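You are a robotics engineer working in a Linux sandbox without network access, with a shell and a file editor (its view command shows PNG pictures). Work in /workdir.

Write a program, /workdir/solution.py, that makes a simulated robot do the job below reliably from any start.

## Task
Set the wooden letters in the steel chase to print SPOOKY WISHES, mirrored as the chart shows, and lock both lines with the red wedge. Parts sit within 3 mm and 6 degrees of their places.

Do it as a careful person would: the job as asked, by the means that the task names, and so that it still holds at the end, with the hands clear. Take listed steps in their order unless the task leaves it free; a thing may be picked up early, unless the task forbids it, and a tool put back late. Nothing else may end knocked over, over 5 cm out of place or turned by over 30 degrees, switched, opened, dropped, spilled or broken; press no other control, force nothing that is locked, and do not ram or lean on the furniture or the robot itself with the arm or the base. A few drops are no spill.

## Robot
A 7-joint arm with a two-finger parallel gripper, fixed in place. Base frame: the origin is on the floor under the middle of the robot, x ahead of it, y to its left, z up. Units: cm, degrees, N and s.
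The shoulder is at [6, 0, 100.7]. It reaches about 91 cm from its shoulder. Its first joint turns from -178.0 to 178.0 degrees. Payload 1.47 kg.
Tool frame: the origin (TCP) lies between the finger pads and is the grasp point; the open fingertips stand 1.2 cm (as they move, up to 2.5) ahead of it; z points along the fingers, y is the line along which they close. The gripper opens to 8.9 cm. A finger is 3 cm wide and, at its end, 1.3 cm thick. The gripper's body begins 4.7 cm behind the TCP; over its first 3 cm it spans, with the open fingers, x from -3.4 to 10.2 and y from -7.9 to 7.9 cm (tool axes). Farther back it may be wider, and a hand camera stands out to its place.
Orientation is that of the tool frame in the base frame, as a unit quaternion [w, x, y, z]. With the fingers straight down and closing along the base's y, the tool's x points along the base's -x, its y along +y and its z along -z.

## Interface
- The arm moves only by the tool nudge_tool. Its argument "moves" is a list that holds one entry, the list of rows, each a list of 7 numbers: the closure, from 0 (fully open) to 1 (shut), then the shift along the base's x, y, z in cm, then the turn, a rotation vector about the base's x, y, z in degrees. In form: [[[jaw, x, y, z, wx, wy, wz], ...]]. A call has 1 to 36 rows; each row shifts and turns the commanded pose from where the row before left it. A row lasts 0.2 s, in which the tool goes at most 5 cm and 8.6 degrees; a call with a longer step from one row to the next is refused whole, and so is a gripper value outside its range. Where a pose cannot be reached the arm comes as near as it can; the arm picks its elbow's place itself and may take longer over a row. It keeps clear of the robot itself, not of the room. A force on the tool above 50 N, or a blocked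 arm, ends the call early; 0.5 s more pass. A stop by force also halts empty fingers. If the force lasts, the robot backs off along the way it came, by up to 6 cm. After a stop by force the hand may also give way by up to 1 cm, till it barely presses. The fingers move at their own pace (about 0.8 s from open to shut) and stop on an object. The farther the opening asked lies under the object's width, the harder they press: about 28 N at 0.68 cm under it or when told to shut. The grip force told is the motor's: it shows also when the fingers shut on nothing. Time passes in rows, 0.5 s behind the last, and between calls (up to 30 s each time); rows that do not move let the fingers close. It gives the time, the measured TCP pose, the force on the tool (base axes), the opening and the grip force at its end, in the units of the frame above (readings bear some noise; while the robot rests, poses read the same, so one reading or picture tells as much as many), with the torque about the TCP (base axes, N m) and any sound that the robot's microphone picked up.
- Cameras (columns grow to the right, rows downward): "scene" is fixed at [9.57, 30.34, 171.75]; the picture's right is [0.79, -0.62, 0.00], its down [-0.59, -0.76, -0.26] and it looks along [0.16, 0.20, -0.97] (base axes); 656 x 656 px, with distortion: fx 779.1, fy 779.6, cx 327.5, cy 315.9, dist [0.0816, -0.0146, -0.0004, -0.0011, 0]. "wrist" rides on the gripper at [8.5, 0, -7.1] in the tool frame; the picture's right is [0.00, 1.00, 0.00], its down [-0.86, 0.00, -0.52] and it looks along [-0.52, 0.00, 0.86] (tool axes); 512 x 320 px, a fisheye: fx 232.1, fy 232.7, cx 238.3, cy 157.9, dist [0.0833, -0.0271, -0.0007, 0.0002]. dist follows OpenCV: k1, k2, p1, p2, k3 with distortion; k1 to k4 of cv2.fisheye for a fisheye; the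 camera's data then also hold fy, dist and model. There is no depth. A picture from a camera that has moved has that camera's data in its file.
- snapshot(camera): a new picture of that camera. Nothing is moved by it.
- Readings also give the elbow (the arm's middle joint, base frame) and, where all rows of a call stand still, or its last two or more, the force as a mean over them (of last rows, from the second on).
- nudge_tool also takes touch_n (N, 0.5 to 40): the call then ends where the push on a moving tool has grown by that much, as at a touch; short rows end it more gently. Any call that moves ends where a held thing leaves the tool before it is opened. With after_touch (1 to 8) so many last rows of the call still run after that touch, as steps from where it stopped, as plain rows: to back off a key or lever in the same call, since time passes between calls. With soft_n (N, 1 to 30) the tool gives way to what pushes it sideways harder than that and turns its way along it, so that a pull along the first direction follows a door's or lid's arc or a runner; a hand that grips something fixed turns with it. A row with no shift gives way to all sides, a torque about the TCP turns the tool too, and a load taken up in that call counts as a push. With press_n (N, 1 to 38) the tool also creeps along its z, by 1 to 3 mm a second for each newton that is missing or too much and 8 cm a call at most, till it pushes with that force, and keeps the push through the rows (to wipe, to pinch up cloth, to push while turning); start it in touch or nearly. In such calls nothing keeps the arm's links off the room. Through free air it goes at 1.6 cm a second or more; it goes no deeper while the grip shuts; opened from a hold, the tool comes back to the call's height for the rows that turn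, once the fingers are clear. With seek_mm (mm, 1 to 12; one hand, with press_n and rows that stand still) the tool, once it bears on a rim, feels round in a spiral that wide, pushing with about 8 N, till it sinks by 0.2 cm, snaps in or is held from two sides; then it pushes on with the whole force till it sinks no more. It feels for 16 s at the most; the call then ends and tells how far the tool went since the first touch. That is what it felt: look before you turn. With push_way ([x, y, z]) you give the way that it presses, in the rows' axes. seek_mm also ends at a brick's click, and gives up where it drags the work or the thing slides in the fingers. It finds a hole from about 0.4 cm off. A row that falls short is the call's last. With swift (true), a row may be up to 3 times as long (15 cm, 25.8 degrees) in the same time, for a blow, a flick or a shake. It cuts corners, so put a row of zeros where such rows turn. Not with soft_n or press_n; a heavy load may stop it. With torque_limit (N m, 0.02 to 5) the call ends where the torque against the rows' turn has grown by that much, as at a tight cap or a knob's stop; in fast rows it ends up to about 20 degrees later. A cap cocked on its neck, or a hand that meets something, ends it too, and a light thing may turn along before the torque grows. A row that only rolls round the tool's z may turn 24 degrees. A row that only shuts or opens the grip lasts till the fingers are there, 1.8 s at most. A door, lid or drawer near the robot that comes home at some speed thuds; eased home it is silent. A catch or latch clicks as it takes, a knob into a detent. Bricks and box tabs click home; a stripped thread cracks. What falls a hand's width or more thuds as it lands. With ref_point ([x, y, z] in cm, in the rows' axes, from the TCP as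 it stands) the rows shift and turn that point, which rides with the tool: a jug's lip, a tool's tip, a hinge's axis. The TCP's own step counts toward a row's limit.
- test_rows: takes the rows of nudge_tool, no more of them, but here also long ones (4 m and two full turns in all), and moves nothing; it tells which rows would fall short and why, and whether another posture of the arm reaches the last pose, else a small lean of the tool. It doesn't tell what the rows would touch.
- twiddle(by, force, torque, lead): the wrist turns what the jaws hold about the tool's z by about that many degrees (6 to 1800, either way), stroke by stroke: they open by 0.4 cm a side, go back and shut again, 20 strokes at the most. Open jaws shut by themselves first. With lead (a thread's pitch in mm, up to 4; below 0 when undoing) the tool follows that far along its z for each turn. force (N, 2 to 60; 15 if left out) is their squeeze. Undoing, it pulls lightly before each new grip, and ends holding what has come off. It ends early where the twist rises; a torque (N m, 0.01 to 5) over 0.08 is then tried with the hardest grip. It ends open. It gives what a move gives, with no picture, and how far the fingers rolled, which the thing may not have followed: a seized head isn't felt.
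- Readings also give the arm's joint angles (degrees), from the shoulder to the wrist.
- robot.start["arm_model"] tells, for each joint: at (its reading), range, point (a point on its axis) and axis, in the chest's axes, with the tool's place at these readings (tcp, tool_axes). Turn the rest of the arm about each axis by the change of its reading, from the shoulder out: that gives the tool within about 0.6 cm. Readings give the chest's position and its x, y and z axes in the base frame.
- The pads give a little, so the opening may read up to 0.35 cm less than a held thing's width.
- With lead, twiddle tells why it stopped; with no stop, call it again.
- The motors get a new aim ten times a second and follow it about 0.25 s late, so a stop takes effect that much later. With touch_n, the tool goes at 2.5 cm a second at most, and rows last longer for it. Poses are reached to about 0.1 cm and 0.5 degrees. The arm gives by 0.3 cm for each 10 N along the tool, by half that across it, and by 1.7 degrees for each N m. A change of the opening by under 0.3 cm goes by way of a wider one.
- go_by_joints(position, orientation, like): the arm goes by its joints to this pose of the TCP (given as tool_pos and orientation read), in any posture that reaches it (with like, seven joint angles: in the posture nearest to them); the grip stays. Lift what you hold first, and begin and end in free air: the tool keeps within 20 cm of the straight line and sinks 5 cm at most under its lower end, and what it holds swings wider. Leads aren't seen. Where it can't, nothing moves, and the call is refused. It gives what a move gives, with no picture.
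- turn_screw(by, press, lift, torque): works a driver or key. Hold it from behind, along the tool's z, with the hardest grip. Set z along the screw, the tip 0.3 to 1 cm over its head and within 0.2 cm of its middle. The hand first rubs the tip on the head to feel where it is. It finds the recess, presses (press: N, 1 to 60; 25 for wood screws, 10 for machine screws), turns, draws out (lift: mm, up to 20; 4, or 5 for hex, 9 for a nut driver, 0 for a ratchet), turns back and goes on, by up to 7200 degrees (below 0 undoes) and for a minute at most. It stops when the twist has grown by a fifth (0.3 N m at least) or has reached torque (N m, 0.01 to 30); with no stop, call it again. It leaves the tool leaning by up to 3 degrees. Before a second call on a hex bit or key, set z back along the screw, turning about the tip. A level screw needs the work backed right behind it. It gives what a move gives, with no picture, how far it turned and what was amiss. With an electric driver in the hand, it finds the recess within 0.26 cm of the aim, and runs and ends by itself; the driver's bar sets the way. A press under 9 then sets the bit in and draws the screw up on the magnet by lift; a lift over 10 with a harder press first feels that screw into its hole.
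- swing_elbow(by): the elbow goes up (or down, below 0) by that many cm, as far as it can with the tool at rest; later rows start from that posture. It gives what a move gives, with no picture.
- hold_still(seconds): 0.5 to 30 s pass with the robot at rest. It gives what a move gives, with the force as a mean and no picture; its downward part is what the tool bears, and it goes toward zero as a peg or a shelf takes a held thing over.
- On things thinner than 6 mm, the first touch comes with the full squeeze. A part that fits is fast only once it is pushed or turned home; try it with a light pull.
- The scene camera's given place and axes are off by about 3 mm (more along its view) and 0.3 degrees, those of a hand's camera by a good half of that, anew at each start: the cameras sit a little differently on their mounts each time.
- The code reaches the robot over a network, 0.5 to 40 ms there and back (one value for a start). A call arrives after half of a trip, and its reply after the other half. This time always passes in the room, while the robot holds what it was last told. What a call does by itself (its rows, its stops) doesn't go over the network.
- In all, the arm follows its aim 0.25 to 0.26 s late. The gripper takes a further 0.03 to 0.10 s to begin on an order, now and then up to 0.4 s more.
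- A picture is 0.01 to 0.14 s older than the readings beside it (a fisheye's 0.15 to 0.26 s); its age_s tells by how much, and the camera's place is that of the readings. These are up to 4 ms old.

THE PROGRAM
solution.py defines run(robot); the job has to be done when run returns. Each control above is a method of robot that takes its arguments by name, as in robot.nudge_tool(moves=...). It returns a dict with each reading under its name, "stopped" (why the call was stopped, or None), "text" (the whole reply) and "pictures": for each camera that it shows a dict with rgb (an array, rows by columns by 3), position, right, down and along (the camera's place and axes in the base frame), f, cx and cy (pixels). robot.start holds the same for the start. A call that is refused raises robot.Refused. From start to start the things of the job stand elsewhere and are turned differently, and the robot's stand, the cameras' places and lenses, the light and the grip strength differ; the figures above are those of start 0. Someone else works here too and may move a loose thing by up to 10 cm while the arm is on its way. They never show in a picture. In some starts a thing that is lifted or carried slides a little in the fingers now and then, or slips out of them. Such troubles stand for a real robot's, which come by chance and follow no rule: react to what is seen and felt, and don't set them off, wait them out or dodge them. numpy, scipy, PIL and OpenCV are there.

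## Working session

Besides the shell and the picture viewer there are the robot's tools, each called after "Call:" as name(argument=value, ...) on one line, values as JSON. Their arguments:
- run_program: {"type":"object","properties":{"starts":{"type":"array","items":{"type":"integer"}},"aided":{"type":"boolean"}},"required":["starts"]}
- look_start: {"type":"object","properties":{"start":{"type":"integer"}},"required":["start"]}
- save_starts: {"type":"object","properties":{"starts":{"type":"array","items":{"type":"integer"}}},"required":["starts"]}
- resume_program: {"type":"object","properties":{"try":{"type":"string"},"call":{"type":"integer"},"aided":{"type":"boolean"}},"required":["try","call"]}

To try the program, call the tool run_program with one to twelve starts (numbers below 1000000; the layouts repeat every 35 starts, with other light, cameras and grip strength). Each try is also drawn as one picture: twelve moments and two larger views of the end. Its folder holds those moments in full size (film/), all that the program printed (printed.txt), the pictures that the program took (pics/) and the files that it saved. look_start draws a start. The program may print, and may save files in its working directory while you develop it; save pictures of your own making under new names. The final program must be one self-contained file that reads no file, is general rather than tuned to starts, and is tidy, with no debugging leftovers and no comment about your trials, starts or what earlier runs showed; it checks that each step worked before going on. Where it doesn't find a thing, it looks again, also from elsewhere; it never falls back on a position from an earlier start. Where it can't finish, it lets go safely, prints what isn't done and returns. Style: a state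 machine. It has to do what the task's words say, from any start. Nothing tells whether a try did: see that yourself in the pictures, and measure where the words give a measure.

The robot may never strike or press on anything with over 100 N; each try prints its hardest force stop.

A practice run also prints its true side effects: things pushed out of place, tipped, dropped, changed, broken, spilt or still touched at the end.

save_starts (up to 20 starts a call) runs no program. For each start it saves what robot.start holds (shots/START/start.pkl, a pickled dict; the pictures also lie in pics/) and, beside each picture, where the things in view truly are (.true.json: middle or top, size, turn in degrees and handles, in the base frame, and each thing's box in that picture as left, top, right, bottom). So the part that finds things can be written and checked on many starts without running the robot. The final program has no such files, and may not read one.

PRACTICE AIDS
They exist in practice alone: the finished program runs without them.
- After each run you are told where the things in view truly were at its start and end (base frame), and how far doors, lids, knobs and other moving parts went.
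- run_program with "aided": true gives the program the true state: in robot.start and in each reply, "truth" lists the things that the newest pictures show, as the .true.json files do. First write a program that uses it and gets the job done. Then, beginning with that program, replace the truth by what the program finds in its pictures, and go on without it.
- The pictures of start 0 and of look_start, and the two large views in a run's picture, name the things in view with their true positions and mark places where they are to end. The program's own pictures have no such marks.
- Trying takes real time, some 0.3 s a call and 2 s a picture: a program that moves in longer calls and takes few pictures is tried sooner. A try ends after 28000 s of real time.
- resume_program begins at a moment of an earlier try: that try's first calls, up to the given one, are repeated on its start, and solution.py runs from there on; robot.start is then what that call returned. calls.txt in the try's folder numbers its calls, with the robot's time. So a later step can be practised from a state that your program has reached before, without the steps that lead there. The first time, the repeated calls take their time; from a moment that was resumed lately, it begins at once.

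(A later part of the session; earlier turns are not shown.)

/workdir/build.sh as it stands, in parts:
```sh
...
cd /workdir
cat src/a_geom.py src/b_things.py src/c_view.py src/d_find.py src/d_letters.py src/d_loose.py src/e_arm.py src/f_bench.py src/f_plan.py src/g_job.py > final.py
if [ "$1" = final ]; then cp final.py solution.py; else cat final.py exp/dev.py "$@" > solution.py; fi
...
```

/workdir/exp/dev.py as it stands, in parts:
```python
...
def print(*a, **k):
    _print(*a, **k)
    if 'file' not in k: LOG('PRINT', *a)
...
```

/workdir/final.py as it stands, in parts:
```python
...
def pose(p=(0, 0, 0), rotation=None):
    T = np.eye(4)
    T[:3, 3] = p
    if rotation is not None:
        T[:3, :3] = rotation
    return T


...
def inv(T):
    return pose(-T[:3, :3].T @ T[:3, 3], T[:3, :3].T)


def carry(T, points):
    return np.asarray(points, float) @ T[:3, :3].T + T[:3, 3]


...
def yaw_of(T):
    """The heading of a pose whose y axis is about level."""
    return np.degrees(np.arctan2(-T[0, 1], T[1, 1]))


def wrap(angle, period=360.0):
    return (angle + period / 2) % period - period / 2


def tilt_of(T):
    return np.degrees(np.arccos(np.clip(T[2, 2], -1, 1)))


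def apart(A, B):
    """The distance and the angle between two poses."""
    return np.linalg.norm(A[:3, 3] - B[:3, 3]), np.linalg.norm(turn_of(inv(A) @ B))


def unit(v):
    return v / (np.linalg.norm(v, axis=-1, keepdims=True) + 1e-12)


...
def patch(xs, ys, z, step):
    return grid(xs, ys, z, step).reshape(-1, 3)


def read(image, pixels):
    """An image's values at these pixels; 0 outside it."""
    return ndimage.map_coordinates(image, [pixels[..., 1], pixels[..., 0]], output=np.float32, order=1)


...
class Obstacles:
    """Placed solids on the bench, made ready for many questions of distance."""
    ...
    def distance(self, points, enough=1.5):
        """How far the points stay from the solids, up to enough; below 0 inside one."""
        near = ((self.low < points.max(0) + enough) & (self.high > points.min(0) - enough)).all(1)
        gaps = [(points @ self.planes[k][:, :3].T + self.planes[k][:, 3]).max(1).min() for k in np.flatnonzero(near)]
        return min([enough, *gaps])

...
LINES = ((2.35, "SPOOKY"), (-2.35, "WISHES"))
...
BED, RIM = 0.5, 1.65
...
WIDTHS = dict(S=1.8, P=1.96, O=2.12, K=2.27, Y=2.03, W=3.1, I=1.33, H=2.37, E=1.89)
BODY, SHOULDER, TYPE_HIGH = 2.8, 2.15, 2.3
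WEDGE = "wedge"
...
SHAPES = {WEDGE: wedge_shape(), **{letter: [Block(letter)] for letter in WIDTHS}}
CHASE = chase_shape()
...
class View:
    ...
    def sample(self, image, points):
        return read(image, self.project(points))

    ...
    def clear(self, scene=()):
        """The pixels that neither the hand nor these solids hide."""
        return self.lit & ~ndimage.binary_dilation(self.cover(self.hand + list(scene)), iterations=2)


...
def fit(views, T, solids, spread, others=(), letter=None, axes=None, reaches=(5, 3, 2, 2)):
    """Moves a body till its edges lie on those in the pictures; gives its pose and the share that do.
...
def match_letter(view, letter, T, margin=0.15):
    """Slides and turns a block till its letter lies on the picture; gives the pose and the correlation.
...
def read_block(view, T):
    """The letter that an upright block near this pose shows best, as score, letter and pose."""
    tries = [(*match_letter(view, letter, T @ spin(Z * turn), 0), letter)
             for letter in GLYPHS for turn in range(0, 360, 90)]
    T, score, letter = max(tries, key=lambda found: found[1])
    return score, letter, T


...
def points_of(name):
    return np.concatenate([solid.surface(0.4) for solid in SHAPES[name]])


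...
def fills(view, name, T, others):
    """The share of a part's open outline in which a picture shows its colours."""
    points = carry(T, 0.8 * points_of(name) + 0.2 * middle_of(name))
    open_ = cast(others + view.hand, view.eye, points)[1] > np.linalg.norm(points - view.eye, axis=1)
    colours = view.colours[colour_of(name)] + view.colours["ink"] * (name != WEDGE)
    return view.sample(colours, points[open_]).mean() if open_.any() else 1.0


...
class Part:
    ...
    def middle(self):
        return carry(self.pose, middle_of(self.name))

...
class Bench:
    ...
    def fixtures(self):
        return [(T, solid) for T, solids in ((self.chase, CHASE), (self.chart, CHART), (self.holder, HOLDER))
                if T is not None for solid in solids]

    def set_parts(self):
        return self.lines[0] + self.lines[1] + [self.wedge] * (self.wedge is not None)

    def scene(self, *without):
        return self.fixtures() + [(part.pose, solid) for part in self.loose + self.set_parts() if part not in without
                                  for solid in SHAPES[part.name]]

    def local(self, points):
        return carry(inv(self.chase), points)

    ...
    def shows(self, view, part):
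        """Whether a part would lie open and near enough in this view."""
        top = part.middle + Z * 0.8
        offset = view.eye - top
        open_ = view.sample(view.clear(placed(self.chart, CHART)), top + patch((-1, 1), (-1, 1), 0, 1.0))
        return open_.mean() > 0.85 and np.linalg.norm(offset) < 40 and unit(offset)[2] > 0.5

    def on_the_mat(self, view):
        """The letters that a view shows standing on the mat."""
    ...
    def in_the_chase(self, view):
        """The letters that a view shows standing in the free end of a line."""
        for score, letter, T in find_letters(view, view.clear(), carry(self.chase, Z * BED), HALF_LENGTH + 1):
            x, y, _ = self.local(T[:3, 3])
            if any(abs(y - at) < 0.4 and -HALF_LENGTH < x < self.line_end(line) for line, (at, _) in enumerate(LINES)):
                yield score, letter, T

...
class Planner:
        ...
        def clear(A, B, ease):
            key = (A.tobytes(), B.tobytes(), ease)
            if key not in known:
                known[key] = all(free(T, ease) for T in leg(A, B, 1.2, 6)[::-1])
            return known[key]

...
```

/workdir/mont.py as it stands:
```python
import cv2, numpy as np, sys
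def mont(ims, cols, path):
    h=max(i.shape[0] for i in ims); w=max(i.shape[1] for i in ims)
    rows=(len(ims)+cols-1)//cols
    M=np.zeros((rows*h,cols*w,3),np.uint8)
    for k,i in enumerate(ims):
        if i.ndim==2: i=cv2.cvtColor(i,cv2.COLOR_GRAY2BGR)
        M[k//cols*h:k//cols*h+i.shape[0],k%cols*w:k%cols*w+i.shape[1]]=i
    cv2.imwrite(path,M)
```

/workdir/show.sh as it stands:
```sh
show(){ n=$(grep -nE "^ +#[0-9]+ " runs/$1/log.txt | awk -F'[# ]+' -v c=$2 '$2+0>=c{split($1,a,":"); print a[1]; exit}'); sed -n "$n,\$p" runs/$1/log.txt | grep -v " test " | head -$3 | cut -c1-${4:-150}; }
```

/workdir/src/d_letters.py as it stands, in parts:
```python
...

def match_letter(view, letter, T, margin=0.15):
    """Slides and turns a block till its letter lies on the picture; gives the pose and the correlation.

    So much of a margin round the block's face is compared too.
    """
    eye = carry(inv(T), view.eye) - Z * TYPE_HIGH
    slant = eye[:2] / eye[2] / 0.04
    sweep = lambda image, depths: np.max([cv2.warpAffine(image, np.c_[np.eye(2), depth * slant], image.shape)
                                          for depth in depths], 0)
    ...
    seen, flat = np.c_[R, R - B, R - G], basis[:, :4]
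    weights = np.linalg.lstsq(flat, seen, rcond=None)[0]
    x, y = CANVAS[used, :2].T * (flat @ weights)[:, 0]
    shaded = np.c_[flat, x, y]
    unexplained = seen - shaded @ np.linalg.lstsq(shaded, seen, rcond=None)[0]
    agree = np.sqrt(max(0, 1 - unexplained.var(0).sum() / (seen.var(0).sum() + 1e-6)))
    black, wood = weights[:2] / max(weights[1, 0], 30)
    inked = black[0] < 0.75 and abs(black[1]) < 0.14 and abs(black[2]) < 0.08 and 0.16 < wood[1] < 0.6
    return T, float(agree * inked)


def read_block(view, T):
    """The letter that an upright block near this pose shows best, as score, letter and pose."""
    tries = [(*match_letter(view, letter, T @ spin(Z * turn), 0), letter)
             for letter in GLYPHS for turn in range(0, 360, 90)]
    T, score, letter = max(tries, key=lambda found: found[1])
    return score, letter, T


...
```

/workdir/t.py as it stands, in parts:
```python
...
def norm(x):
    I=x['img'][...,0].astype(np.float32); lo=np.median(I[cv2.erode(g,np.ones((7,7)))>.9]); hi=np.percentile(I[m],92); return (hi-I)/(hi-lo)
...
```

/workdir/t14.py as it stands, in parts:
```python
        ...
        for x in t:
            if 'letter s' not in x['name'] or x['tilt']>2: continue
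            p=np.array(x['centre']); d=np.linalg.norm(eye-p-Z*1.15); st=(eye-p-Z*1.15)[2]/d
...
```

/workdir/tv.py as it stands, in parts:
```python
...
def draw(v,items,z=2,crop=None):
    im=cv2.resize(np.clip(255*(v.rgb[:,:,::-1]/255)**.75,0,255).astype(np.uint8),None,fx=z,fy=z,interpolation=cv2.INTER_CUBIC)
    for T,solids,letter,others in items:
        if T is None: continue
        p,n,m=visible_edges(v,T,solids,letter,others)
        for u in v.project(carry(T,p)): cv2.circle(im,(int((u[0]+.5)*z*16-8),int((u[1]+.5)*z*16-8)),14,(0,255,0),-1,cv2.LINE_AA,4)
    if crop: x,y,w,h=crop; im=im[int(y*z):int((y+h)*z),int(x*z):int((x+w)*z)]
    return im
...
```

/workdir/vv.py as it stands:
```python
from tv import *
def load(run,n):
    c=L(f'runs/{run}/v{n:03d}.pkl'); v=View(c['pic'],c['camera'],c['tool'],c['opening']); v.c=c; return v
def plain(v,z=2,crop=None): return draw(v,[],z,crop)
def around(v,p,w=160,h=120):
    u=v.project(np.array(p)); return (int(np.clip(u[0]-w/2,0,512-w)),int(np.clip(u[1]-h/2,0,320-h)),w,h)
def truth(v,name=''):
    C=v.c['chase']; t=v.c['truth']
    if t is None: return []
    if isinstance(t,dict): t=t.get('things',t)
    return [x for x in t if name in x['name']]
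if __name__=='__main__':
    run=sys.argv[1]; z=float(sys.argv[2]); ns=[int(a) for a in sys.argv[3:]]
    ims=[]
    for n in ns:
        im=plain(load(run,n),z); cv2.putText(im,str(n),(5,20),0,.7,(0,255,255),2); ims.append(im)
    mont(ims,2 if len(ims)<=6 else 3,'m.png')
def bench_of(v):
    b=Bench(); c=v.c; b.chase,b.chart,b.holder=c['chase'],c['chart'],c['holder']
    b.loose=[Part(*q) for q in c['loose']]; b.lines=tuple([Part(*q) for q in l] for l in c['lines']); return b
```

```bash
cd /workdir && cat tv.py | head -30; cat > t15.py <<'EOF'
from vv import *
import glob
rows=[]
for run,ns in (('022_start4',range(1,112)),('022_start25',range(3,90)),('022_start3',range(3,60))):
    for n in ns:
        try: v=load(run,n)
        except Exception: continue
        if v.c['chase'] is None: continue
        b=bench_of(v)
        for p in b.set_parts():
            off=v.eye-p.middle; d=np.linalg.norm(off)
            if b.shows(v,p) and d<30:
                s=match_letter(v,p.name,p.pose,-0.05)[1]; rows.append((run[-2:],n,p.name,round(d),round(off[2]/d,2),round(s,2)))
print(len(rows)); print([r for r in rows if r[-1]<0.7])
EOF
python t15.py | cut -c1-3500
```

```text
import pickle,json,time,glob,sys
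for f in sorted(glob.glob('src/[a-g]_*.py')): exec(compile(open(f).read(),f,'exec'))
from mont import mont
L=lambda p:pickle.load(open(p,'rb'))
def toolof(c):
    q=c['orientation']; return pose(c['tool_pos'],Rotation.from_quat([*q[1:],q[0]]).as_matrix())
def mkview(f,fix=np.eye(4)):
    c=L(f); T=toolof(c); o=c['opening'] or 8.9
    v=View(c,T@fix@inv(T)@camera_of(c),placed(T,finger_shape(o)+link_shape(o))); v.tool=T; v.c=c; v.opening=o; return v
def draw(v,items,z=2,crop=None):
    im=cv2.resize(np.clip(255*(v.rgb[:,:,::-1]/255)**.75,0,255).astype(np.uint8),None,fx=z,fy=z,interpolation=cv2.INTER_CUBIC)
    for T,solids,letter,others in items:
        if T is None: continue
        p,n,m=visible_edges(v,T,solids,letter,others)
        for u in v.project(carry(T,p)): cv2.circle(im,(int((u[0]+.5)*z*16-8),int((u[1]+.5)*z*16-8)),14,(0,255,0),-1,cv2.LINE_AA,4)
    if crop: x,y,w,h=crop; im=im[int(y*z):int((y+h)*z),int(x*z):int((x+w)*z)]
    return im
NOM=pose([8.48,0,-7.05],np.column_stack([Y,[-np.cos(np.radians(31.1)),0,-np.sin(np.radians(31.1))],[-np.sin(np.radians(31.1)),0,np.cos(np.radians(31.1))]]))
def mkview(f,fix=np.eye(4)):
    c=L(f); T=toolof(c); o=c['opening'] or 8.9
    T[:3,3]=(T[:3,3]+(camera_of(c)@inv(NOM))[:3,3])/2
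    v=View(c,T@fix@NOM,T,o); v.c=c; v.opening=o; return v
np.set_printoptions(suppress=True,precision=2,linewidth=150)
def ff(v):
    h=v.hand; v.hand=placed(v.tool,link_shape(v.opening))
    T,share=fit([v],v.tool,finger_shape(v.opening),(.3,.3,.3,0,0,0),others=(),axes=v.tool,reaches=(7,5,3,2)); v.hand=h
    return inv(T)@v.tool,share
585
[('t4', 27, 'S', 24, np.float64(0.61), 0.0), ('t4', 29, 'S', 17, np.float64(0.75), 0.48), ('t4', 30, 'S', 17, np.float64(0.76), 0.66), ('t4', 32, 'S', 21, np.float64(0.69), 0.66), ('t4', 36, 'S', 17, np.float64(0.8), 0.67), ('t4', 37, 'S', 18, np.float64(0.77), 0.67), ('t4', 37, 'P', 17, np.float64(0.82), 0.0), ('t4', 38, 'S', 18, np.float64(0.79), 0.68), ('t4', 44, 'S', 18, np.float64(0.79), 0.62), ('t4', 46, 'S', 21, np.float64(0.69), 0.67), ('t4', 56, 'S', 21, np.float64(0.69), 0.67), ('t4', 58, 'S', 19, np.float64(0.77), 0.0), ('t4', 59, 'S', 26, np.float64(0.56), 0.67), ('t4', 62, 'S', 20, np.float64(0.71), 0.69), ('t4', 68, 'O', 17, np.float64(0.84), 0.0), ('t4', 71, 'O', 24, np.float64(0.98), 0.0), ('t4', 71, 'O', 23, np.float64(1.0), 0.53), ('t4', 72, 'O', 25, np.float64(0.99), 0.0), ('t4', 72, 'O', 25, np.float64(1.0), 0.53), ('t4', 79, 'O', 30, np.float64(0.82), 0.0), ('t4', 82, 'O', 30, np.float64(0.83), 0.0), ('t4', 83, 'O', 25, np.float64(0.99), 0.0), ('t4', 83, 'O', 25, np.float64(0.99), 0.52), ('t4', 84, 'O', 30, np.float64(0.82), 0.0), ('t4', 90, 'O', 30, np.float64(0.83), 0.0), ('t4', 93, 'O', 29, np.float64(0.83), 0.0), ('t4', 95, 'P', 15, np.float64(0.83), 0.63), ('t4', 95, 'O', 14, np.float64(0.88), 0.0), ('t4', 96, 'S', 16, np.float64(0.8), 0.63), ('t4', 96, 'P', 15, np.float64(0.85), 0.67), ('t4', 96, 'O', 15, np.float64(0.89), 0.0), ('t4', 98, 'O', 16, np.float64(0.79), 0.0), ('t4', 98, 'W', 17, np.float64(0.73),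 0.0), ('t4', 99, 'O', 16, np.float64(0.8), 0.0), ('t4', 100, 'S', 19, np.float64(0.64), 0.0), ('t4', 101, 'W', 18, np.float64(0.69), 0.65), ('t4', 101, 'I', 17, np.float64(0.75), 0.41), ('t4', 104, 'I', 18, np.float64(0.71), 0.0), ('t4', 104, 'S', 17, np.float64(0.75), 0.0), ('t4', 106, 'S', 22, np.float64(0.54), 0.0), ('t4', 107, 'S', 18, np.float64(0.69), 0.0), ('t4', 107, 'H', 17, np.float64(0.75), 0.54), ('25', 25, 'O', 20, np.float64(0.68), 0.62), ('25', 26, 'P', 19, np.float64(0.68), 0.67), ('25', 26, 'O', 17, np.float64(0.74), 0.42), ('25', 30, 'O', 18, np.float64(0.67), 0.0), ('25', 30, 'O', 17, np.float64(0.73), 0.0), ('25', 31, 'O', 19, np.float64(0.68), 0.69), ('25', 33, 'O', 20, np.float64(0.61), 0.57), ('25', 33, 'O', 19, np.float64(0.66), 0.42), ('25', 33, 'K', 17, np.float64(0.73), 0.0), ('25', 34, 'O', 20, np.float64(0.64), 0.67), ('25', 41, 'W', 17, np.float64(0.72), 0.0), ('25', 44, 'W', 18, np.float64(0.68), 0.59), ('25', 44, 'I', 17, np.float64(0.74), 0.56), ('25', 70, 'O', 22, np.float64(0.67), 0.66), ('25', 72, 'H', 17, np.float64(0.72), 0.58), ('25', 78, 'P', 21, np.float64(0.99), 0.0), ('25', 80, 'O', 25, np.float64(0.97), 0.0), ('25', 80, 'H', 25, np.float64(0.96), 0.0), ('25', 81, 'O', 25, np.float64(0.96), 0.0), ('25', 81, 'H', 24, np.float64(0.97), 0.0), ('25', 82, 'O', 23, np.float64(0.61), 0.0), ('25', 82, 'O', 22, np.float64(0.64), 0.0), ('25', 82, 'S', 21, np.float64(0.66), 0.0), ('25', 82, 'H', 20, np.float64(0.71), 0.0), ('25', 83, 'K', 23, np.float64(0.62), 0.0), ('25', 83, 'H', 19, np.float64(0.74), 0.0), ('25', 83, 'E', 20, np.float64(0.73), 0.0), ('25', 84, 'K', 23, np.float64(0.79), 0.0), ('25', 84, 'H', 23, np.float64(0.78), 0.0), ('25', 84, 'E', 24, np.float64(0.74), 0.0), ('25', 84, 'S', 25, np.float64(0.71), 0.0), ('25', 85, 'O',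 21, np.float64(0.67), 0.67), ('25', 85, 'O', 23, np.float64(0.62), 0.0), ('25', 85, 'K', 24, np.float64(0.58), 0.0), ('25', 85, 'Y', 26, np.float64(0.54), 0.0), ('25', 85, 'H', 23, np.float64(0.61), 0.0), ('25', 85, 'E', 25, np.float64(0
```

```bash
cd /workdir && cat > t.py <<'EOF'
from vv import *
ims=[]
for run,n in (('022_start25',78),('022_start25',80),('022_start25',84),('022_start25',89),('022_start4',68),('022_start4',58)):
    v=load(run,n); im=plain(v,3,around(v,carry(v.c['chase'],Z*2),200,130)); cv2.putText(im,str(n),(5,20),0,.7,(0,255,255),2); ims.append(im)
mont(ims,2,'m.png')
EOF
python t.py
```

```text
(no output)
```

View /workdir/m.png

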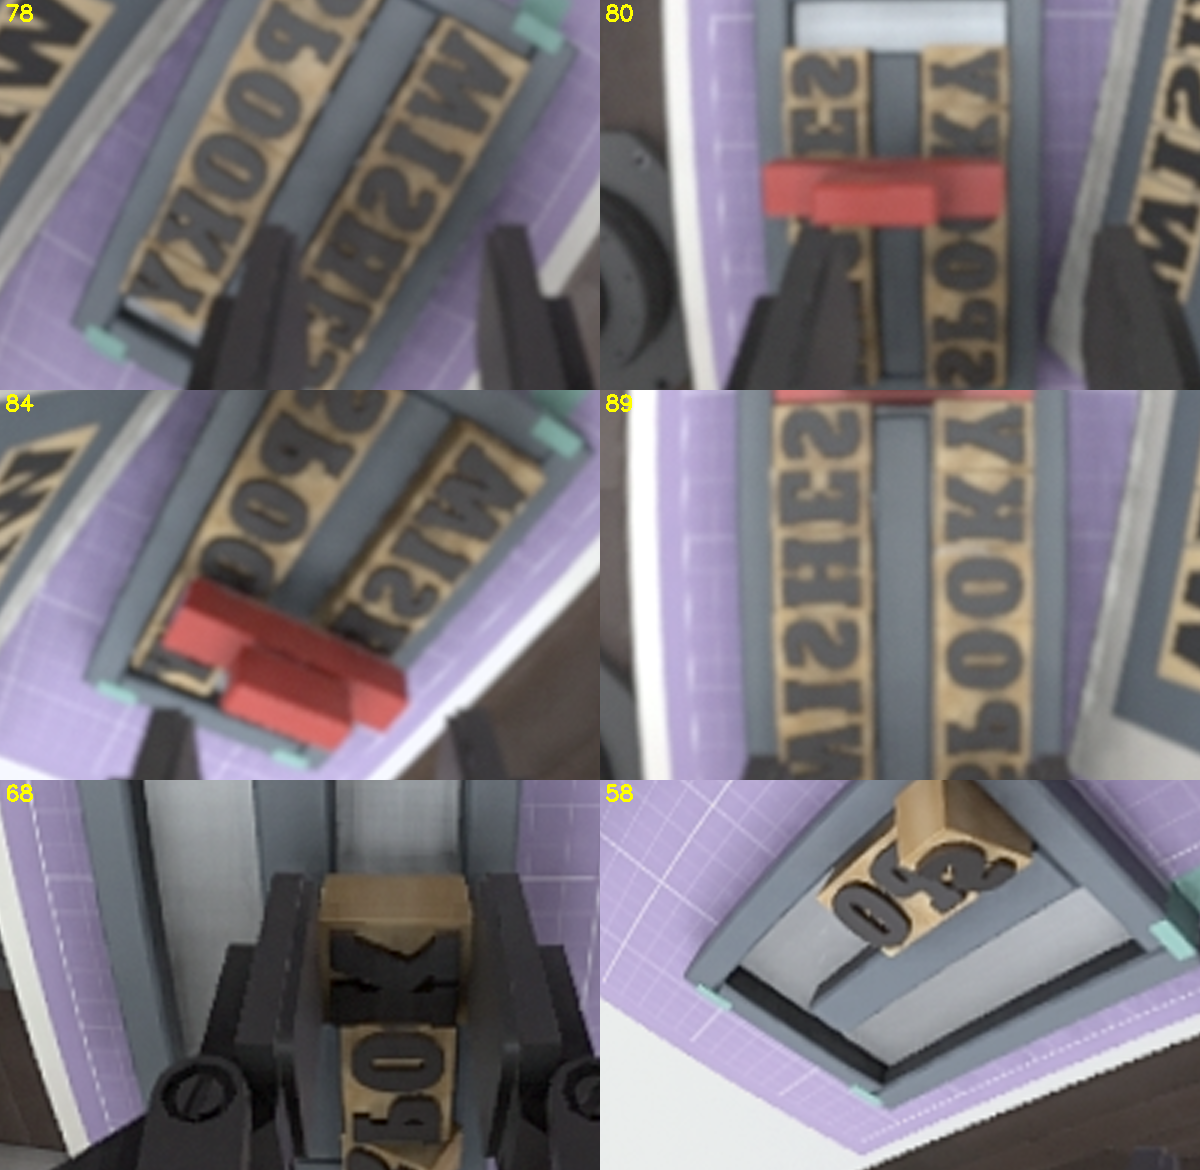

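```bash
cd /workdir && cat > t.py <<'EOF'
from vv import *
import inspect
src=open('src/d_letters.py').read().replace("return T, float(agree * inked)","return T, float(agree * inked), agree, black, wood")
i=src.index('def match_letter'); j=src.index('def read_block'); exec(src[i:j].replace('match_letter','ml'))
for run,n in (('022_start25',78),('022_start25',79),('022_start25',89),('022_start25',90)):
    v=load(run,n); b=bench_of(v)
    for p in b.set_parts():
        r=ml(v,p.name,p.pose,-0.05)
        if r[1]<.85: print(n,p.name,b.local(r[0][:3,3])-b.local(p.pose[:3,3]),round(r[1],2),round(r[2],2),r[3],r[4])
import glob
al=[]
for d in sorted(glob.glob('runs/02[12]_*')):
    fs=sorted(glob.glob(d+'/v*.pkl'))[-6:]
    for f in fs:
        v=load(d[5:],int(f[-7:-4])); b=bench_of(v)
        for p in b.set_parts():
            if b.shows(v,p):
                r=ml(v,p.name,p.pose,-0.05)
                if r[2]>.8: al.append([r[3][0],r[3][1],r[3][2],r[4][1]])
al=np.array(al); print(len(al)); print(np.percentile(al,[0,1,5,50,95,99,100],axis=0))
EOF
python t.py
```

```text
78 P [0.61 0.02 0.  ] 0.0 0.35 [0.81 0.12 0.05] [1.   0.25 0.11]
78 E [-0.11  0.17  0.  ] 0.7 0.7 [ 0.52 -0.    0.02] [1.   0.33 0.15]
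78 S [-0.57  1.18  0.  ] 0.0 0.63 [ 0.86 -0.01  0.04] [ 1.   -0.    0.05]
79 S [0. 0. 0.] 0.0 1.0 [0. 0. 0.] [0. 0. 0.]
79 P [0. 0. 0.] 0.0 1.0 [0. 0. 0.] [0. 0. 0.]
79 O [0. 0. 0.] 0.0 1.0 [0. 0. 0.] [0. 0. 0.]
79 O [0. 0. 0.] 0.0 1.0 [0. 0. 0.] [0. 0. 0.]
79 K [0. 0. 0.] 0.0 1.0 [0. 0. 0.] [0. 0. 0.]
79 Y [0. 0. 0.] 0.0 1.0 [0. 0. 0.] [0. 0. 0.]
79 W [0. 0. 0.] 0.0 1.0 [0. 0. 0.] [0. 0. 0.]
79 I [0. 0. 0.] 0.0 1.0 [0. 0. 0.] [0. 0. 0.]
79 S [0. 0. 0.] 0.0 1.0 [0. 0. 0.] [0. 0. 0.]
79 H [0. 0. 0.] 0.0 1.0 [0. 0. 0.] [0. 0. 0.]
79 E [0. 0. 0.] 0.0 1.0 [0. 0. 0.] [0. 0. 0.]
79 S [0. 0. 0.] 0.0 1.0 [0. 0. 0.] [0. 0. 0.]
89 P [ 0.71 -0.05  0.  ] 0.0 0.51 [0.67 0.16 0.07] [1.   0.3  0.13]
90 O [-0.    0.05 -0.  ] 0.58 0.58 [0.45 0.02 0.02] [1.   0.35 0.14]
90 I [0.29 0.06 0.  ] 0.68 0.68 [0.42 0.05 0.03] [1.   0.4  0.16]
90 S [0.34 0.24 0.  ] 0.83 0.83 [0.42 0.07 0.05] [1.   0.33 0.15]
281
[[ 0.18 -0.04 -0.04  0.22]
 [ 0.24 -0.03 -0.01  0.31]
 [ 0.26 -0.02 -0.    0.34]
 [ 0.38 -0.01  0.    0.39]
 [ 0.49  0.05  0.03  0.46]
 [ 0.54  0.21  0.21  0.5 ]
 [ 1.04  0.55  0.49  0.59]]
```

```bash
cd /workdir && cat > t.py <<'EOF'
from vv import *
ims=[]
for n in (76,77,78,79,88,89,90):
    v=load('022_start25',n); b=bench_of(v)
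    print(n,' '.join('%s%.2f'%(p.name,b.local(p.pose[:3,3])[0]) for p in b.set_parts()))
print(' '.join('%s%.2f'%(x['name'].split()[1],b.local(np.array(x['centre']))[0]) for x in truth(v,'letter')))
for n in (78,89):
    v=load('022_start25',n); b=bench_of(v); ims.append(draw(v,[(p.pose,SHAPES[p.name],p.name,[]) for p in b.set_parts()],4,around(v,carry(v.c['chase'],Z*2+X*3),160,130)))
mont(ims,2,'m.png')
EOF
python t.py; . ./show.sh; show 022_start25 500 14; tail -22 runs/022_start25/log.txt | cut -c1-120
```

```text
76 S6.00 P4.15 O2.04 O-0.04 K-2.29 Y-4.42 W5.33 I3.09 S1.55 H-0.59 E-2.62
77 S6.00 P4.15 O2.04 O-0.04 K-2.29 Y-4.42 W5.33 I3.09 S1.55 H-0.59 E-2.62 S-4.47
78 S6.00 P4.85 O2.07 O-0.06 K-2.19 Y-4.38 W5.33 I3.15 S1.57 H-0.47 E-2.52 S-4.42
79 S6.09 P4.85 O2.07 O-0.06 K-2.19 Y-4.38 W5.43 I3.15 S1.57 H-0.47 E-2.52 S-4.42
88 S6.09 P4.85 O2.07 O-0.06 K-2.19 Y-4.38 W5.43 I3.15 S1.57 H-0.47 E-2.52 S-4.42
89 S5.81 P4.85 O2.07 O-0.06 K-2.19 Y-4.38 W5.24 I3.02 S1.57 H-0.47 E-2.52 S-4.42
90 S5.81 P4.85 O2.21 O0.07 K-2.15 Y-4.35 W5.24 I3.02 S1.71 H-0.40 E-2.51 S-4.38
s6.17 p4.26 o2.21 o0.09 k-2.10 y-4.29 w5.53 i3.26 s-4.30 h-0.34 e-2.47 s1.71
    #500 794s n7 4 [-4.89 -2.5   4.56] yaw -179.8 tilt 170 F [-2. -0. -0.] op 2.81 J [121  65  67  93] stopped in row 6: the force on the tool changed
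RELEASE S
    #501 795s n1  [-4.82 -2.33  4.51] yaw -179.8 tilt 170 F [0. 0. 0.] op 3.18 J [121  65  67  93]  
    #502 797s n7  [-4.92 -2.26  7.59] yaw -179.8 tilt 170 F [ 0. -0.  0.] op 3.18 J [119  63  70  94]  
CHECK S
    #503 view 77 
    #506 800s n14  [ 0.96 -2.76 12.71] yaw -150.1 tilt 158 F [ 0. -0.  0.] op 3.18 J [107  38  73  77]  
    #507 view 78 
  slack 0.08
CHOOSE S
  plan wedge [34.63  2.35  0.  ] yaw -172.9 tilt 0 | G [-0.    0.    4.98] yaw -0.0 tilt 0.0 op 5.0 | goal [-6.17  0.    0.5 ] yaw 0.0 tilt 0 True cpu
APPROACH wedge
    #509 803s n1  [ 1.21 -2.73 12.71] yaw -150.3 tilt 158 F [-1.  0.  0.] op 5.01 J [107  38  73  77]  
    #511 807s n15  [34.74  2.48  7.95] yaw -173.1 tilt 180 F [-1.  1.  0.] op 5.01 J [112  53  66  52]  
    #565 889s n7  [-6.1  -0.15  8.35] yaw 0.0 tilt 180 F [-0.  0. -1.] op 3.61 J [145  30  70 -66]  
INSERT wedge
    #566 view 87 
    #567 890s n2  [-6.12 -0.05  8.36] yaw 0.0 tilt 180 F [ 1. -0. -0.] op 3.61 J [145  30  70 -66]  
    #568 894s n14 3 [-6.    0.13  5.81] yaw 0.0 tilt 180 F [ 1.  0. -0.] op 3.61 J [146  31  68 -67]  
    #569 897s n11 20 [-6.02  0.08  5.42] yaw 0.0 tilt 180 F [ 2. -2.  1.] op 3.61 J [145  31  68 -66] stopped in row 11:
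RELEASE wedge
    #570 898s n1  [-6.21  0.08  5.42] yaw 0.0 tilt 180 F [ 0.  1. -0.] op 4.01 J [146  32  67 -67]  
    #571 900s n7  [-6.05 -0.06  8.29] yaw 0.0 tilt 180 F [-0.  0.  0.] op 4.01 J [144  31  70 -66]  
CHECK wedge
    #572 view 88 
    #575 902s n9  [ 4.68  0.17 13.05] yaw -0.2 tilt 158 F [-0. -0.  1.] op 4.01 J [147  46  56 -94]  
    #576 view 89 
    #579 912s n34  [ 9.41  2.63 12.98] yaw -179.8 tilt 155 F [-0. -0.  1.] op 4.01 J [121  67  73  72]  
    #580 view 90 
  slack 0.06
CHOOSE wedge
  plan wedge [-5.99  0.    0.5 ] yaw 0.0 tilt 0 | G [-0.    0.    4.98] yaw -0.0 tilt 0.0 op 5.0 | goal [-6.32 -0.11  0.
RETIRE wedge
    #581 916s n6  [ 9.26  2.37 17.95] yaw 179.9 tilt 155 F [0. 0. 1.] op 4.01 J [120  63  76  76]  
PRINT SPOOKY WISHES is set and locked.
PRINT time 916 calls 581 views 90
```

View /workdir/m.png

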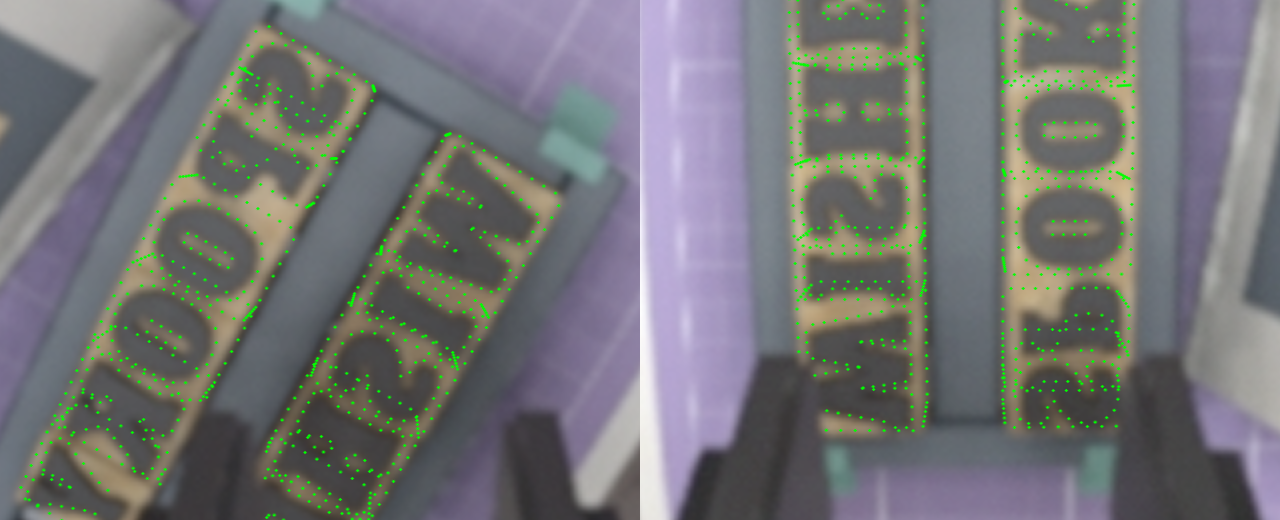

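```bash
cd /workdir && . ./show.sh; show 022_start4 52 70 150 | grep "view\|read_block\|plan\|PRINT\|loose" | cut -c1-130; cat > t.py <<'EOF'
from vv import *
ims=[]
for n in (13,14,15,16,17,18,19,22,23):
    v=load('022_start4',n); b=bench_of(v)
    im=plain(v,3,around(v,carry(v.c['chase'],Z*2+X*6+Y*2),130,100)); cv2.putText(im,str(n),(5,20),0,.7,(0,255,255),2); ims.append(im)
    print(n,[(b.local(np.array(x['centre'])),round(wrap(x['yaw']-yaw_of(b.chase))),x['tilt']) for x in truth(v,'letter s') if abs(b.local(np.array(x['centre']))[0])<9])
mont(ims,3,'m.png')
EOF
python t.py
```

```text
PRINT DROP [5.83 2.09 7.01] yaw 1
PRINT bring: x
    #57 view 12 [-0.18 -0.1  -0.16]
  loose W[44. -4.]0/0.83 K[38. 10.]0/0.85 I[33.  4.]0/0.84 S[44.  7.]0/0.84 E[20. -5.]0/0.84 P[17. 16.]0/0.82 Y[19. -0.]0/0.86 O[2
  plan S [5.76 2.73 0.5 ] yaw 8.5 tilt 0 | G [-0.    0.    4.03] yaw -0.0 tilt 0.0 op 4.2 | goal [5.74 2.35 0.5 ] yaw 0.0 tilt 0 T
    #62 view 13 
      read_block 0.77 S [6.13 2.75 0.5 ] yaw 16.8 tilt 0 flip 0.025
  plan S [6.13 2.75 0.5 ] yaw 16.8 tilt 0 | G [-0.    0.    4.03] yaw -0.0 tilt 0.0 op 4.2 | goal [5.74 2.35 0.5 ] yaw 0.0 tilt 0 
PRINT grasp: the fingers did not close on S
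    #73 view 14 
  loose W[44. -4.]0/0.83 K[38. 10.]0/0.85 I[33.  4.]0/0.84 S[44.  7.]0/0.84 E[20. -5.]0/0.84 P[17. 16.]0/0.82 Y[19. -0.]0/0.86 O[2
  plan S [5.35 2.75 0.5 ] yaw 10.8 tilt 0 | G [0.   0.   4.03] yaw -180.0 tilt 0.0 op 4.2 | goal [5.74 2.35 0.5 ] yaw 0.0 tilt 0 T
    #78 view 15 
      read_block 0.86 S [5.29 2.42 0.5 ] yaw 163.6 tilt 0 flip 0.003
  plan S [5.29 2.42 0.5 ] yaw 163.6 tilt 0 | G [0.   0.   4.03] yaw -180.0 tilt 0.0 op 4.2 | goal [5.74 2.35 0.5 ] yaw 0.0 tilt 0 
    #83 view 16 
      read_block 0.76 K [5.86 2.7  0.5 ] yaw -169.0 tilt 0 flip 0.096
PRINT approach: S is not where it was seen
    #88 view 17 
    #92 view 18 
    #96 view 19 
  loose W[44. -4.]0/0.83 K[38. 10.]0/0.85 I[33.  4.]0/0.84 S[44.  7.]0/0.84 E[20. -5.]0/0.83 P[17. 16.]0/0.85 Y[19. -0.]0/0.83 O[2
  plan S [5.38 2.74 0.5 ] yaw -157.4 tilt 0 | G [-0.    0.    4.03] yaw -0.0 tilt 0.0 op 4.2 | goal [5.74 2.35 0.5 ] yaw 0.0 tilt 
    #101 view 20 
      read_block 0.79 S [5.2  2.52 0.5 ] yaw -10.4 tilt 0 flip -0.014
  plan S [5.2  2.52 0.5 ] yaw -10.4 tilt 0 | G [0.   0.   4.03] yaw -180.0 tilt 0.0 op 4.2 | goal [5.74 2.35 0.5 ] yaw 0.0 tilt 0 
    #106 view 21 
      read_block 0.83 S [5.25 2.78 0.5 ] yaw 177.3 tilt 0 flip 0.018
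  plan S [5.25 2.78 0.5 ] yaw 177.3 tilt 0 | G [-0.    0.    4.03] yaw -0.0 tilt 0.0 op 4.2 | goal [5.74 2.35 0.5 ] yaw 0.0 tilt 0
13 [(array([5.86, 2.07, 2.2 ]), 6, 30)]
14 [(array([5.51, 2.14, 2.2 ]), 12, 30)]
15 [(array([5.51, 2.14, 2.2 ]), 12, 30)]
16 [(array([5.51, 2.14, 2.2 ]), 12, 30)]
17 [(array([5.51, 2.14, 2.2 ]), 12, 30)]
18 [(array([5.51, 2.14, 2.2 ]), 12, 30)]
19 [(array([5.51, 2.14, 2.2 ]), 12, 30)]
22 [(array([5.5 , 2.43, 4.7 ]), -180, 19)]
23 [(array([6.11, 2.46, 2.2 ]), -180, 30)]
```

View /workdir/m.png

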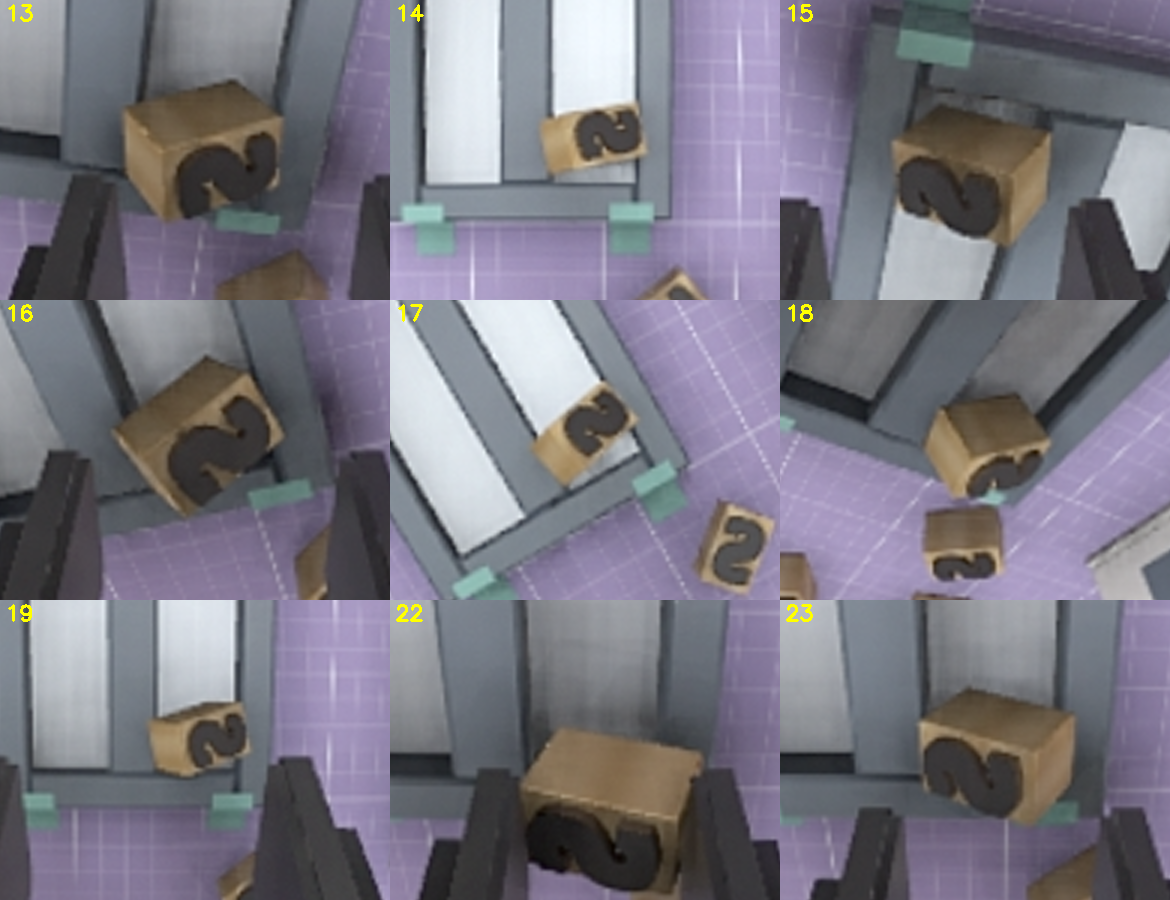

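```bash
cd /workdir && cat > t16.py <<'EOF'
from vv import *
import glob,re
rows=[]
for d in sorted(glob.glob('runs/02[12]_*'))+sorted(glob.glob('runs/019_*')):
    st=None; ns=[]
    for l in open(d+'/log.txt'):
        if not l.startswith(' '): st=l.split()[0] if l.split() else st
        m=re.match(r'\s+#\d+ view (\d+)',l)
        if m and (st=='CHECK' or ('022_start4' in d and st in('SEARCH','APPROACH'))): ns.append(int(m.group(1)))
    for n in ns:
        try: v=load(d[5:],n)
        except Exception: continue
        if not v.c['truth']: continue
        b=bench_of(v)
        T,share=fit([v],b.chase,CHASE,(.25,.25,0,0,0,.3),[i for i in b.scene() if i[1] not in CHASE])
        if share>.4:
            for p in b.set_parts(): p.pose=T@inv(b.chase)@p.pose
            b.chase=T
        for p in b.set_parts():
            t=truth(v,'letter '+p.name.lower())
            if not t or not b.shows(v,p): continue
            x=min(t,key=lambda x:np.linalg.norm(x['centre']-p.middle))
            T,score=match_letter(v,p.name,p.pose,-.05)
            place=b.chase@pose([b.local(T[:3,3])[0],LINES[p in b.lines[1]][0],BED])
            dd,aa=apart(T,place)
            T2,share=fit([v],place,SHAPES[p.name],(.1,.1,0,0,0,1),b.scene(p),p.name,reaches=(3,2))
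            face=carry(p.pose,patch((-WIDTHS[p.name]/2,WIDTHS[p.name]/2),(-1.4,1.4),TYPE_HIGH,.3))
            op=v.sample(v.clear(),face).mean(); off=v.eye-p.middle
            rows.append(dict(run=d[5:],n=n,name=p.name,score=score,d=dd,a=aa,share=share,open=op,dist=np.linalg.norm(off),el=unit(off)[2],tilt=x['tilt'],ex=b.local(place[:3,3])[0]-b.local(np.array(x['centre']))[0]))
pickle.dump(rows,open('seat.pkl','wb'))
EOF
time python t16.py; cat > t.py <<'EOF'
import pickle,numpy as np
np.set_printoptions(suppress=True,precision=2,linewidth=150)
R=pickle.load(open('seat.pkl','rb')); ok=lambda r:r['score']>.75 and r['d']<.25 and r['a']<8
good=[r for r in R if r['tilt']<4 and r['dist']<26]; bad=[r for r in R if r['tilt']>=4]
print(len(good),len(bad),sum(map(ok,good)),sum(map(ok,bad)))
for lo,hi in((0,.97),(.97,1.1)):
  for e0,e1 in((0,.8),(.8,.92),(.92,1.1)):
    g=[r for r in good if lo<=r['open']<hi and e0<=r['el']<e1]
    if g: print(lo,e0,len(g),'ok %.2f'%np.mean([ok(r) for r in g]),*[(k,np.percentile([abs(r[k]) for r in g if ok(r)],q)) for k,q in (('score',[1,10,50]),('share',[1,10,50]),('d',[50,99]),('a',[50,99]),('ex',[50,99,100]))])
for r in bad:
    if r['score']>.68: print(r['run'],r['n'],r['name'],*['%s %.2f'%(k,r[k]) for k in 'score d a share open el tilt'.split()])
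EOF
python t.py
```

```text
1079 46 1036 2
0 0 37 ok 0.86 ('score', array([0.76, 0.8 , 0.92])) ('share', array([0.58, 0.63, 0.79])) ('d', array([0.05, 0.16])) ('a', array([0.92, 5.17])) ('ex', array([0.13, 0.33, 0.35]))
0 0.8 15 ok 0.93 ('score', array([0.86, 0.88, 0.93])) ('share', array([0.72, 0.78, 0.86])) ('d', array([0.06, 0.13])) ('a', array([0.65, 1.94])) ('ex', array([0.06, 0.14, 0.15]))
0 0.92 29 ok 0.90 ('score', array([0.79, 0.89, 0.93])) ('share', array([0.79, 0.87, 0.95])) ('d', array([0.04, 0.11])) ('a', array([0.75, 4.13])) ('ex', array([0.04, 0.15, 0.15]))
0.97 0 282 ok 0.93 ('score', array([0.84, 0.88, 0.92])) ('share', array([0.63, 0.75, 0.87])) ('d', array([0.04, 0.12])) ('a', array([0.9 , 7.07])) ('ex', array([0.11, 0.31, 0.32]))
0.97 0.8 285 ok 0.98 ('score', array([0.85, 0.91, 0.93])) ('share', array([0.64, 0.75, 0.88])) ('d', array([0.03, 0.1 ])) ('a', array([0.7 , 5.12])) ('ex', array([0.05, 0.17, 0.2 ]))
0.97 0.92 431 ok 0.98 ('score', array([0.9 , 0.93, 0.96])) ('share', array([0.7 , 0.81, 0.93])) ('d', array([0.03, 0.09])) ('a', array([0.57, 4.04])) ('ex', array([0.04, 0.14, 0.15]))
022_start4 23 S score 0.71 d 0.59 a 9.90 share 0.19 open 1.00 el 0.86 tilt 30.00
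022_start4 24 S score 0.83 d 0.50 a 0.70 share 0.50 open 1.00 el 1.00 tilt 30.00
022_start4 25 S score 0.71 d 0.33 a 19.27 share 0.17 open 1.00 el 0.69 tilt 30.00
022_start4 26 S score 0.77 d 0.09 a 3.21 share 0.45 open 1.00 el 0.69 tilt 30.00
022_start4 31 S score 0.82 d 0.47 a 0.38 share 0.43 open 1.00 el 1.00 tilt 30.00
022_start4 33 S score 0.78 d 0.06 a 3.49 share 0.51 open 1.00 el 0.69 tilt 30.00
022_start4 35 S score 0.77 d 0.50 a 18.68 share 0.31 open 1.00 el 0.90 tilt 30.00
022_start4 40 S score 0.86 d 0.46 a 5.11 share 0.36 open 1.00 el 0.99 tilt 30.00
022_start4 41 S score 0.84 d 0.44 a 6.86 share 0.35 open 1.00 el 0.97 tilt 30.00
022_start4 42 S score 0.77 d 0.48 a 15.75 share 0.24 open 1.00 el 0.76 tilt 30.00
022_start4 47 S score 0.79 d 0.09 a 8.09 share 0.47 open 1.00 el 0.53 tilt 30.00
022_start4 52 S score 0.74 d 0.71 a 21.04 share 0.29 open 1.00 el 0.88 tilt 30.00
022_start4 55 S score 0.77 d 0.41 a 16.13 share 0.17 open 1.00 el 0.89 tilt 30.00
022_start4 63 S score 0.70 d 0.56 a 20.90 share 0.19 open 0.72 el 0.71 tilt 30.00
022_start4 70 S score 0.70 d 0.74 a 7.96 share 0.24 open 1.00 el 0.88 tilt 30.00
022_start4 71 S score 0.80 d 0.56 a 8.94 share 0.29 open 1.00 el 0.95 tilt 30.00
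022_start4 72 S score 0.84 d 0.45 a 6.55 share 0.33 open 1.00 el 0.97 tilt 30.00
022_start4 73 S score 0.77 d 0.48 a 15.42 share 0.29 open 1.00 el 0.75 tilt 30.00
022_start4 79 S score 0.72 d 0.71 a 20.54 share 0.32 open 1.00 el 0.88 tilt 30.00
022_start4 82 S score 0.78 d 0.44 a 14.62 share 0.14 open 1.00 el 0.89 tilt 30.00
022_start4 83 S score 0.82 d 0.45 a 9.66 share 0.35 open 1.00 el 0.97 tilt 30.00
022_start4 84 S score 0.77 d 0.47 a 17.22 share 0.26 open 1.00 el 0.76 tilt 30.00
022_start4 90 S score 0.74 d 0.70 a 22.68 share 0.29 open 1.00 el 0.88 tilt 30.00
022_start4 93 S score 0.79 d 0.43 a 13.02 share 0.37 open 1.00 el 0.89 tilt 30.00
real	1m15.824s
user	1m12.428s
sys	0m1.975s
```

```bash
cd /workdir && cat > t17.py <<'EOF'
from vv import *
import glob,re
rows=[]
for d in sorted(glob.glob('runs/02[12]_*'))[int(sys.argv[1])::2]:
    st=None; ns=[]
    for l in open(d+'/log.txt'):
        if not l.startswith(' '): st=l.split()[0] if l.split() else st
        m=re.match(r'\s+#\d+ view (\d+)',l)
        if m and st in('SEARCH','APPROACH','SURVEY'): ns.append((int(m.group(1)),st))
    for n,st in ns:
        v=load(d[5:],n)
        if not v.c['truth']: continue
        b=bench_of(v); found=[(*f,'mat') for f in b.on_the_mat(v)]+[(*f,'chase') for f in b.in_the_chase(v)]
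        if st=='APPROACH' and v.c['plan'][0][0]!=WEDGE and tilt_of(v.c['plan'][0][1])<5: found.append((*read_block(v,v.c['plan'][0][1]),'conf'))
        for score,name,T,kind in found:
            p=Part(name,T); t=truth(v,'letter')
            if not t: continue
            x=min(t,key=lambda x:np.linalg.norm(x['centre']-p.middle))
            rivals=[q for q in b.loose if np.linalg.norm(q.middle-p.middle)<2]
            others=b.scene(*rivals)
            T2,share=fit([v],T,SHAPES[name],(.1,.1,0,0,0,1),others,name,reaches=(3,2)); off=v.eye-p.middle
            rows.append(dict(run=d[5:],n=n,name=name,kind=kind,score=score,share=share,fills=fills(v,name,T,others),dist=np.linalg.norm(off),el=unit(off)[2],tilt=x['tilt'],same=name.lower()==x['name'].split()[1],err=np.linalg.norm((x['centre']-p.middle)[:2]),dz=x['centre'][2]-p.middle[2],pen=Obstacles(b.fixtures()).distance(carry(T,points_of(name))+Z*.3)))
pickle.dump(rows,open('stand%s.pkl'%sys.argv[1],'wb'))
EOF
(python t17.py 0 & python t17.py 1; wait); cat > t.py <<'EOF'
import pickle,numpy as np
np.set_printoptions(suppress=True,precision=2,linewidth=150)
R=pickle.load(open('stand0.pkl','rb'))+pickle.load(open('stand1.pkl','rb'))
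ok=lambda r:r['tilt']<4 and r['same'] and abs(r['dz'])<.3 and r['err']<1.5
for kind in('mat','chase','conf'):
  for d0,d1 in((0,20),(20,28),(28,60)):
    g=[r for r in R if ok(r) and r['kind']==kind and d0<=r['dist']<d1]
    if g: print(kind,d0,len(g),*[(k,np.percentile([r[k] for r in g],[0,1,10,50])) for k in('score','share','pen')])
B=[r for r in R if not ok(r) and r['fills']>.65]; print(len(B))
for r in sorted(B,key=lambda r:-r['share'])[:32]: print(r['run'][4:],r['n'],r['name'],r['kind'],r['same'],*['%s %.2f'%(k,r[k]) for k in 'score share dist tilt dz pen'.split()])
EOF
python t.py
```

```text
Still running in the background as job /tmp/bash_jobs.1000/a7a237466dcf (pid 6884).
```

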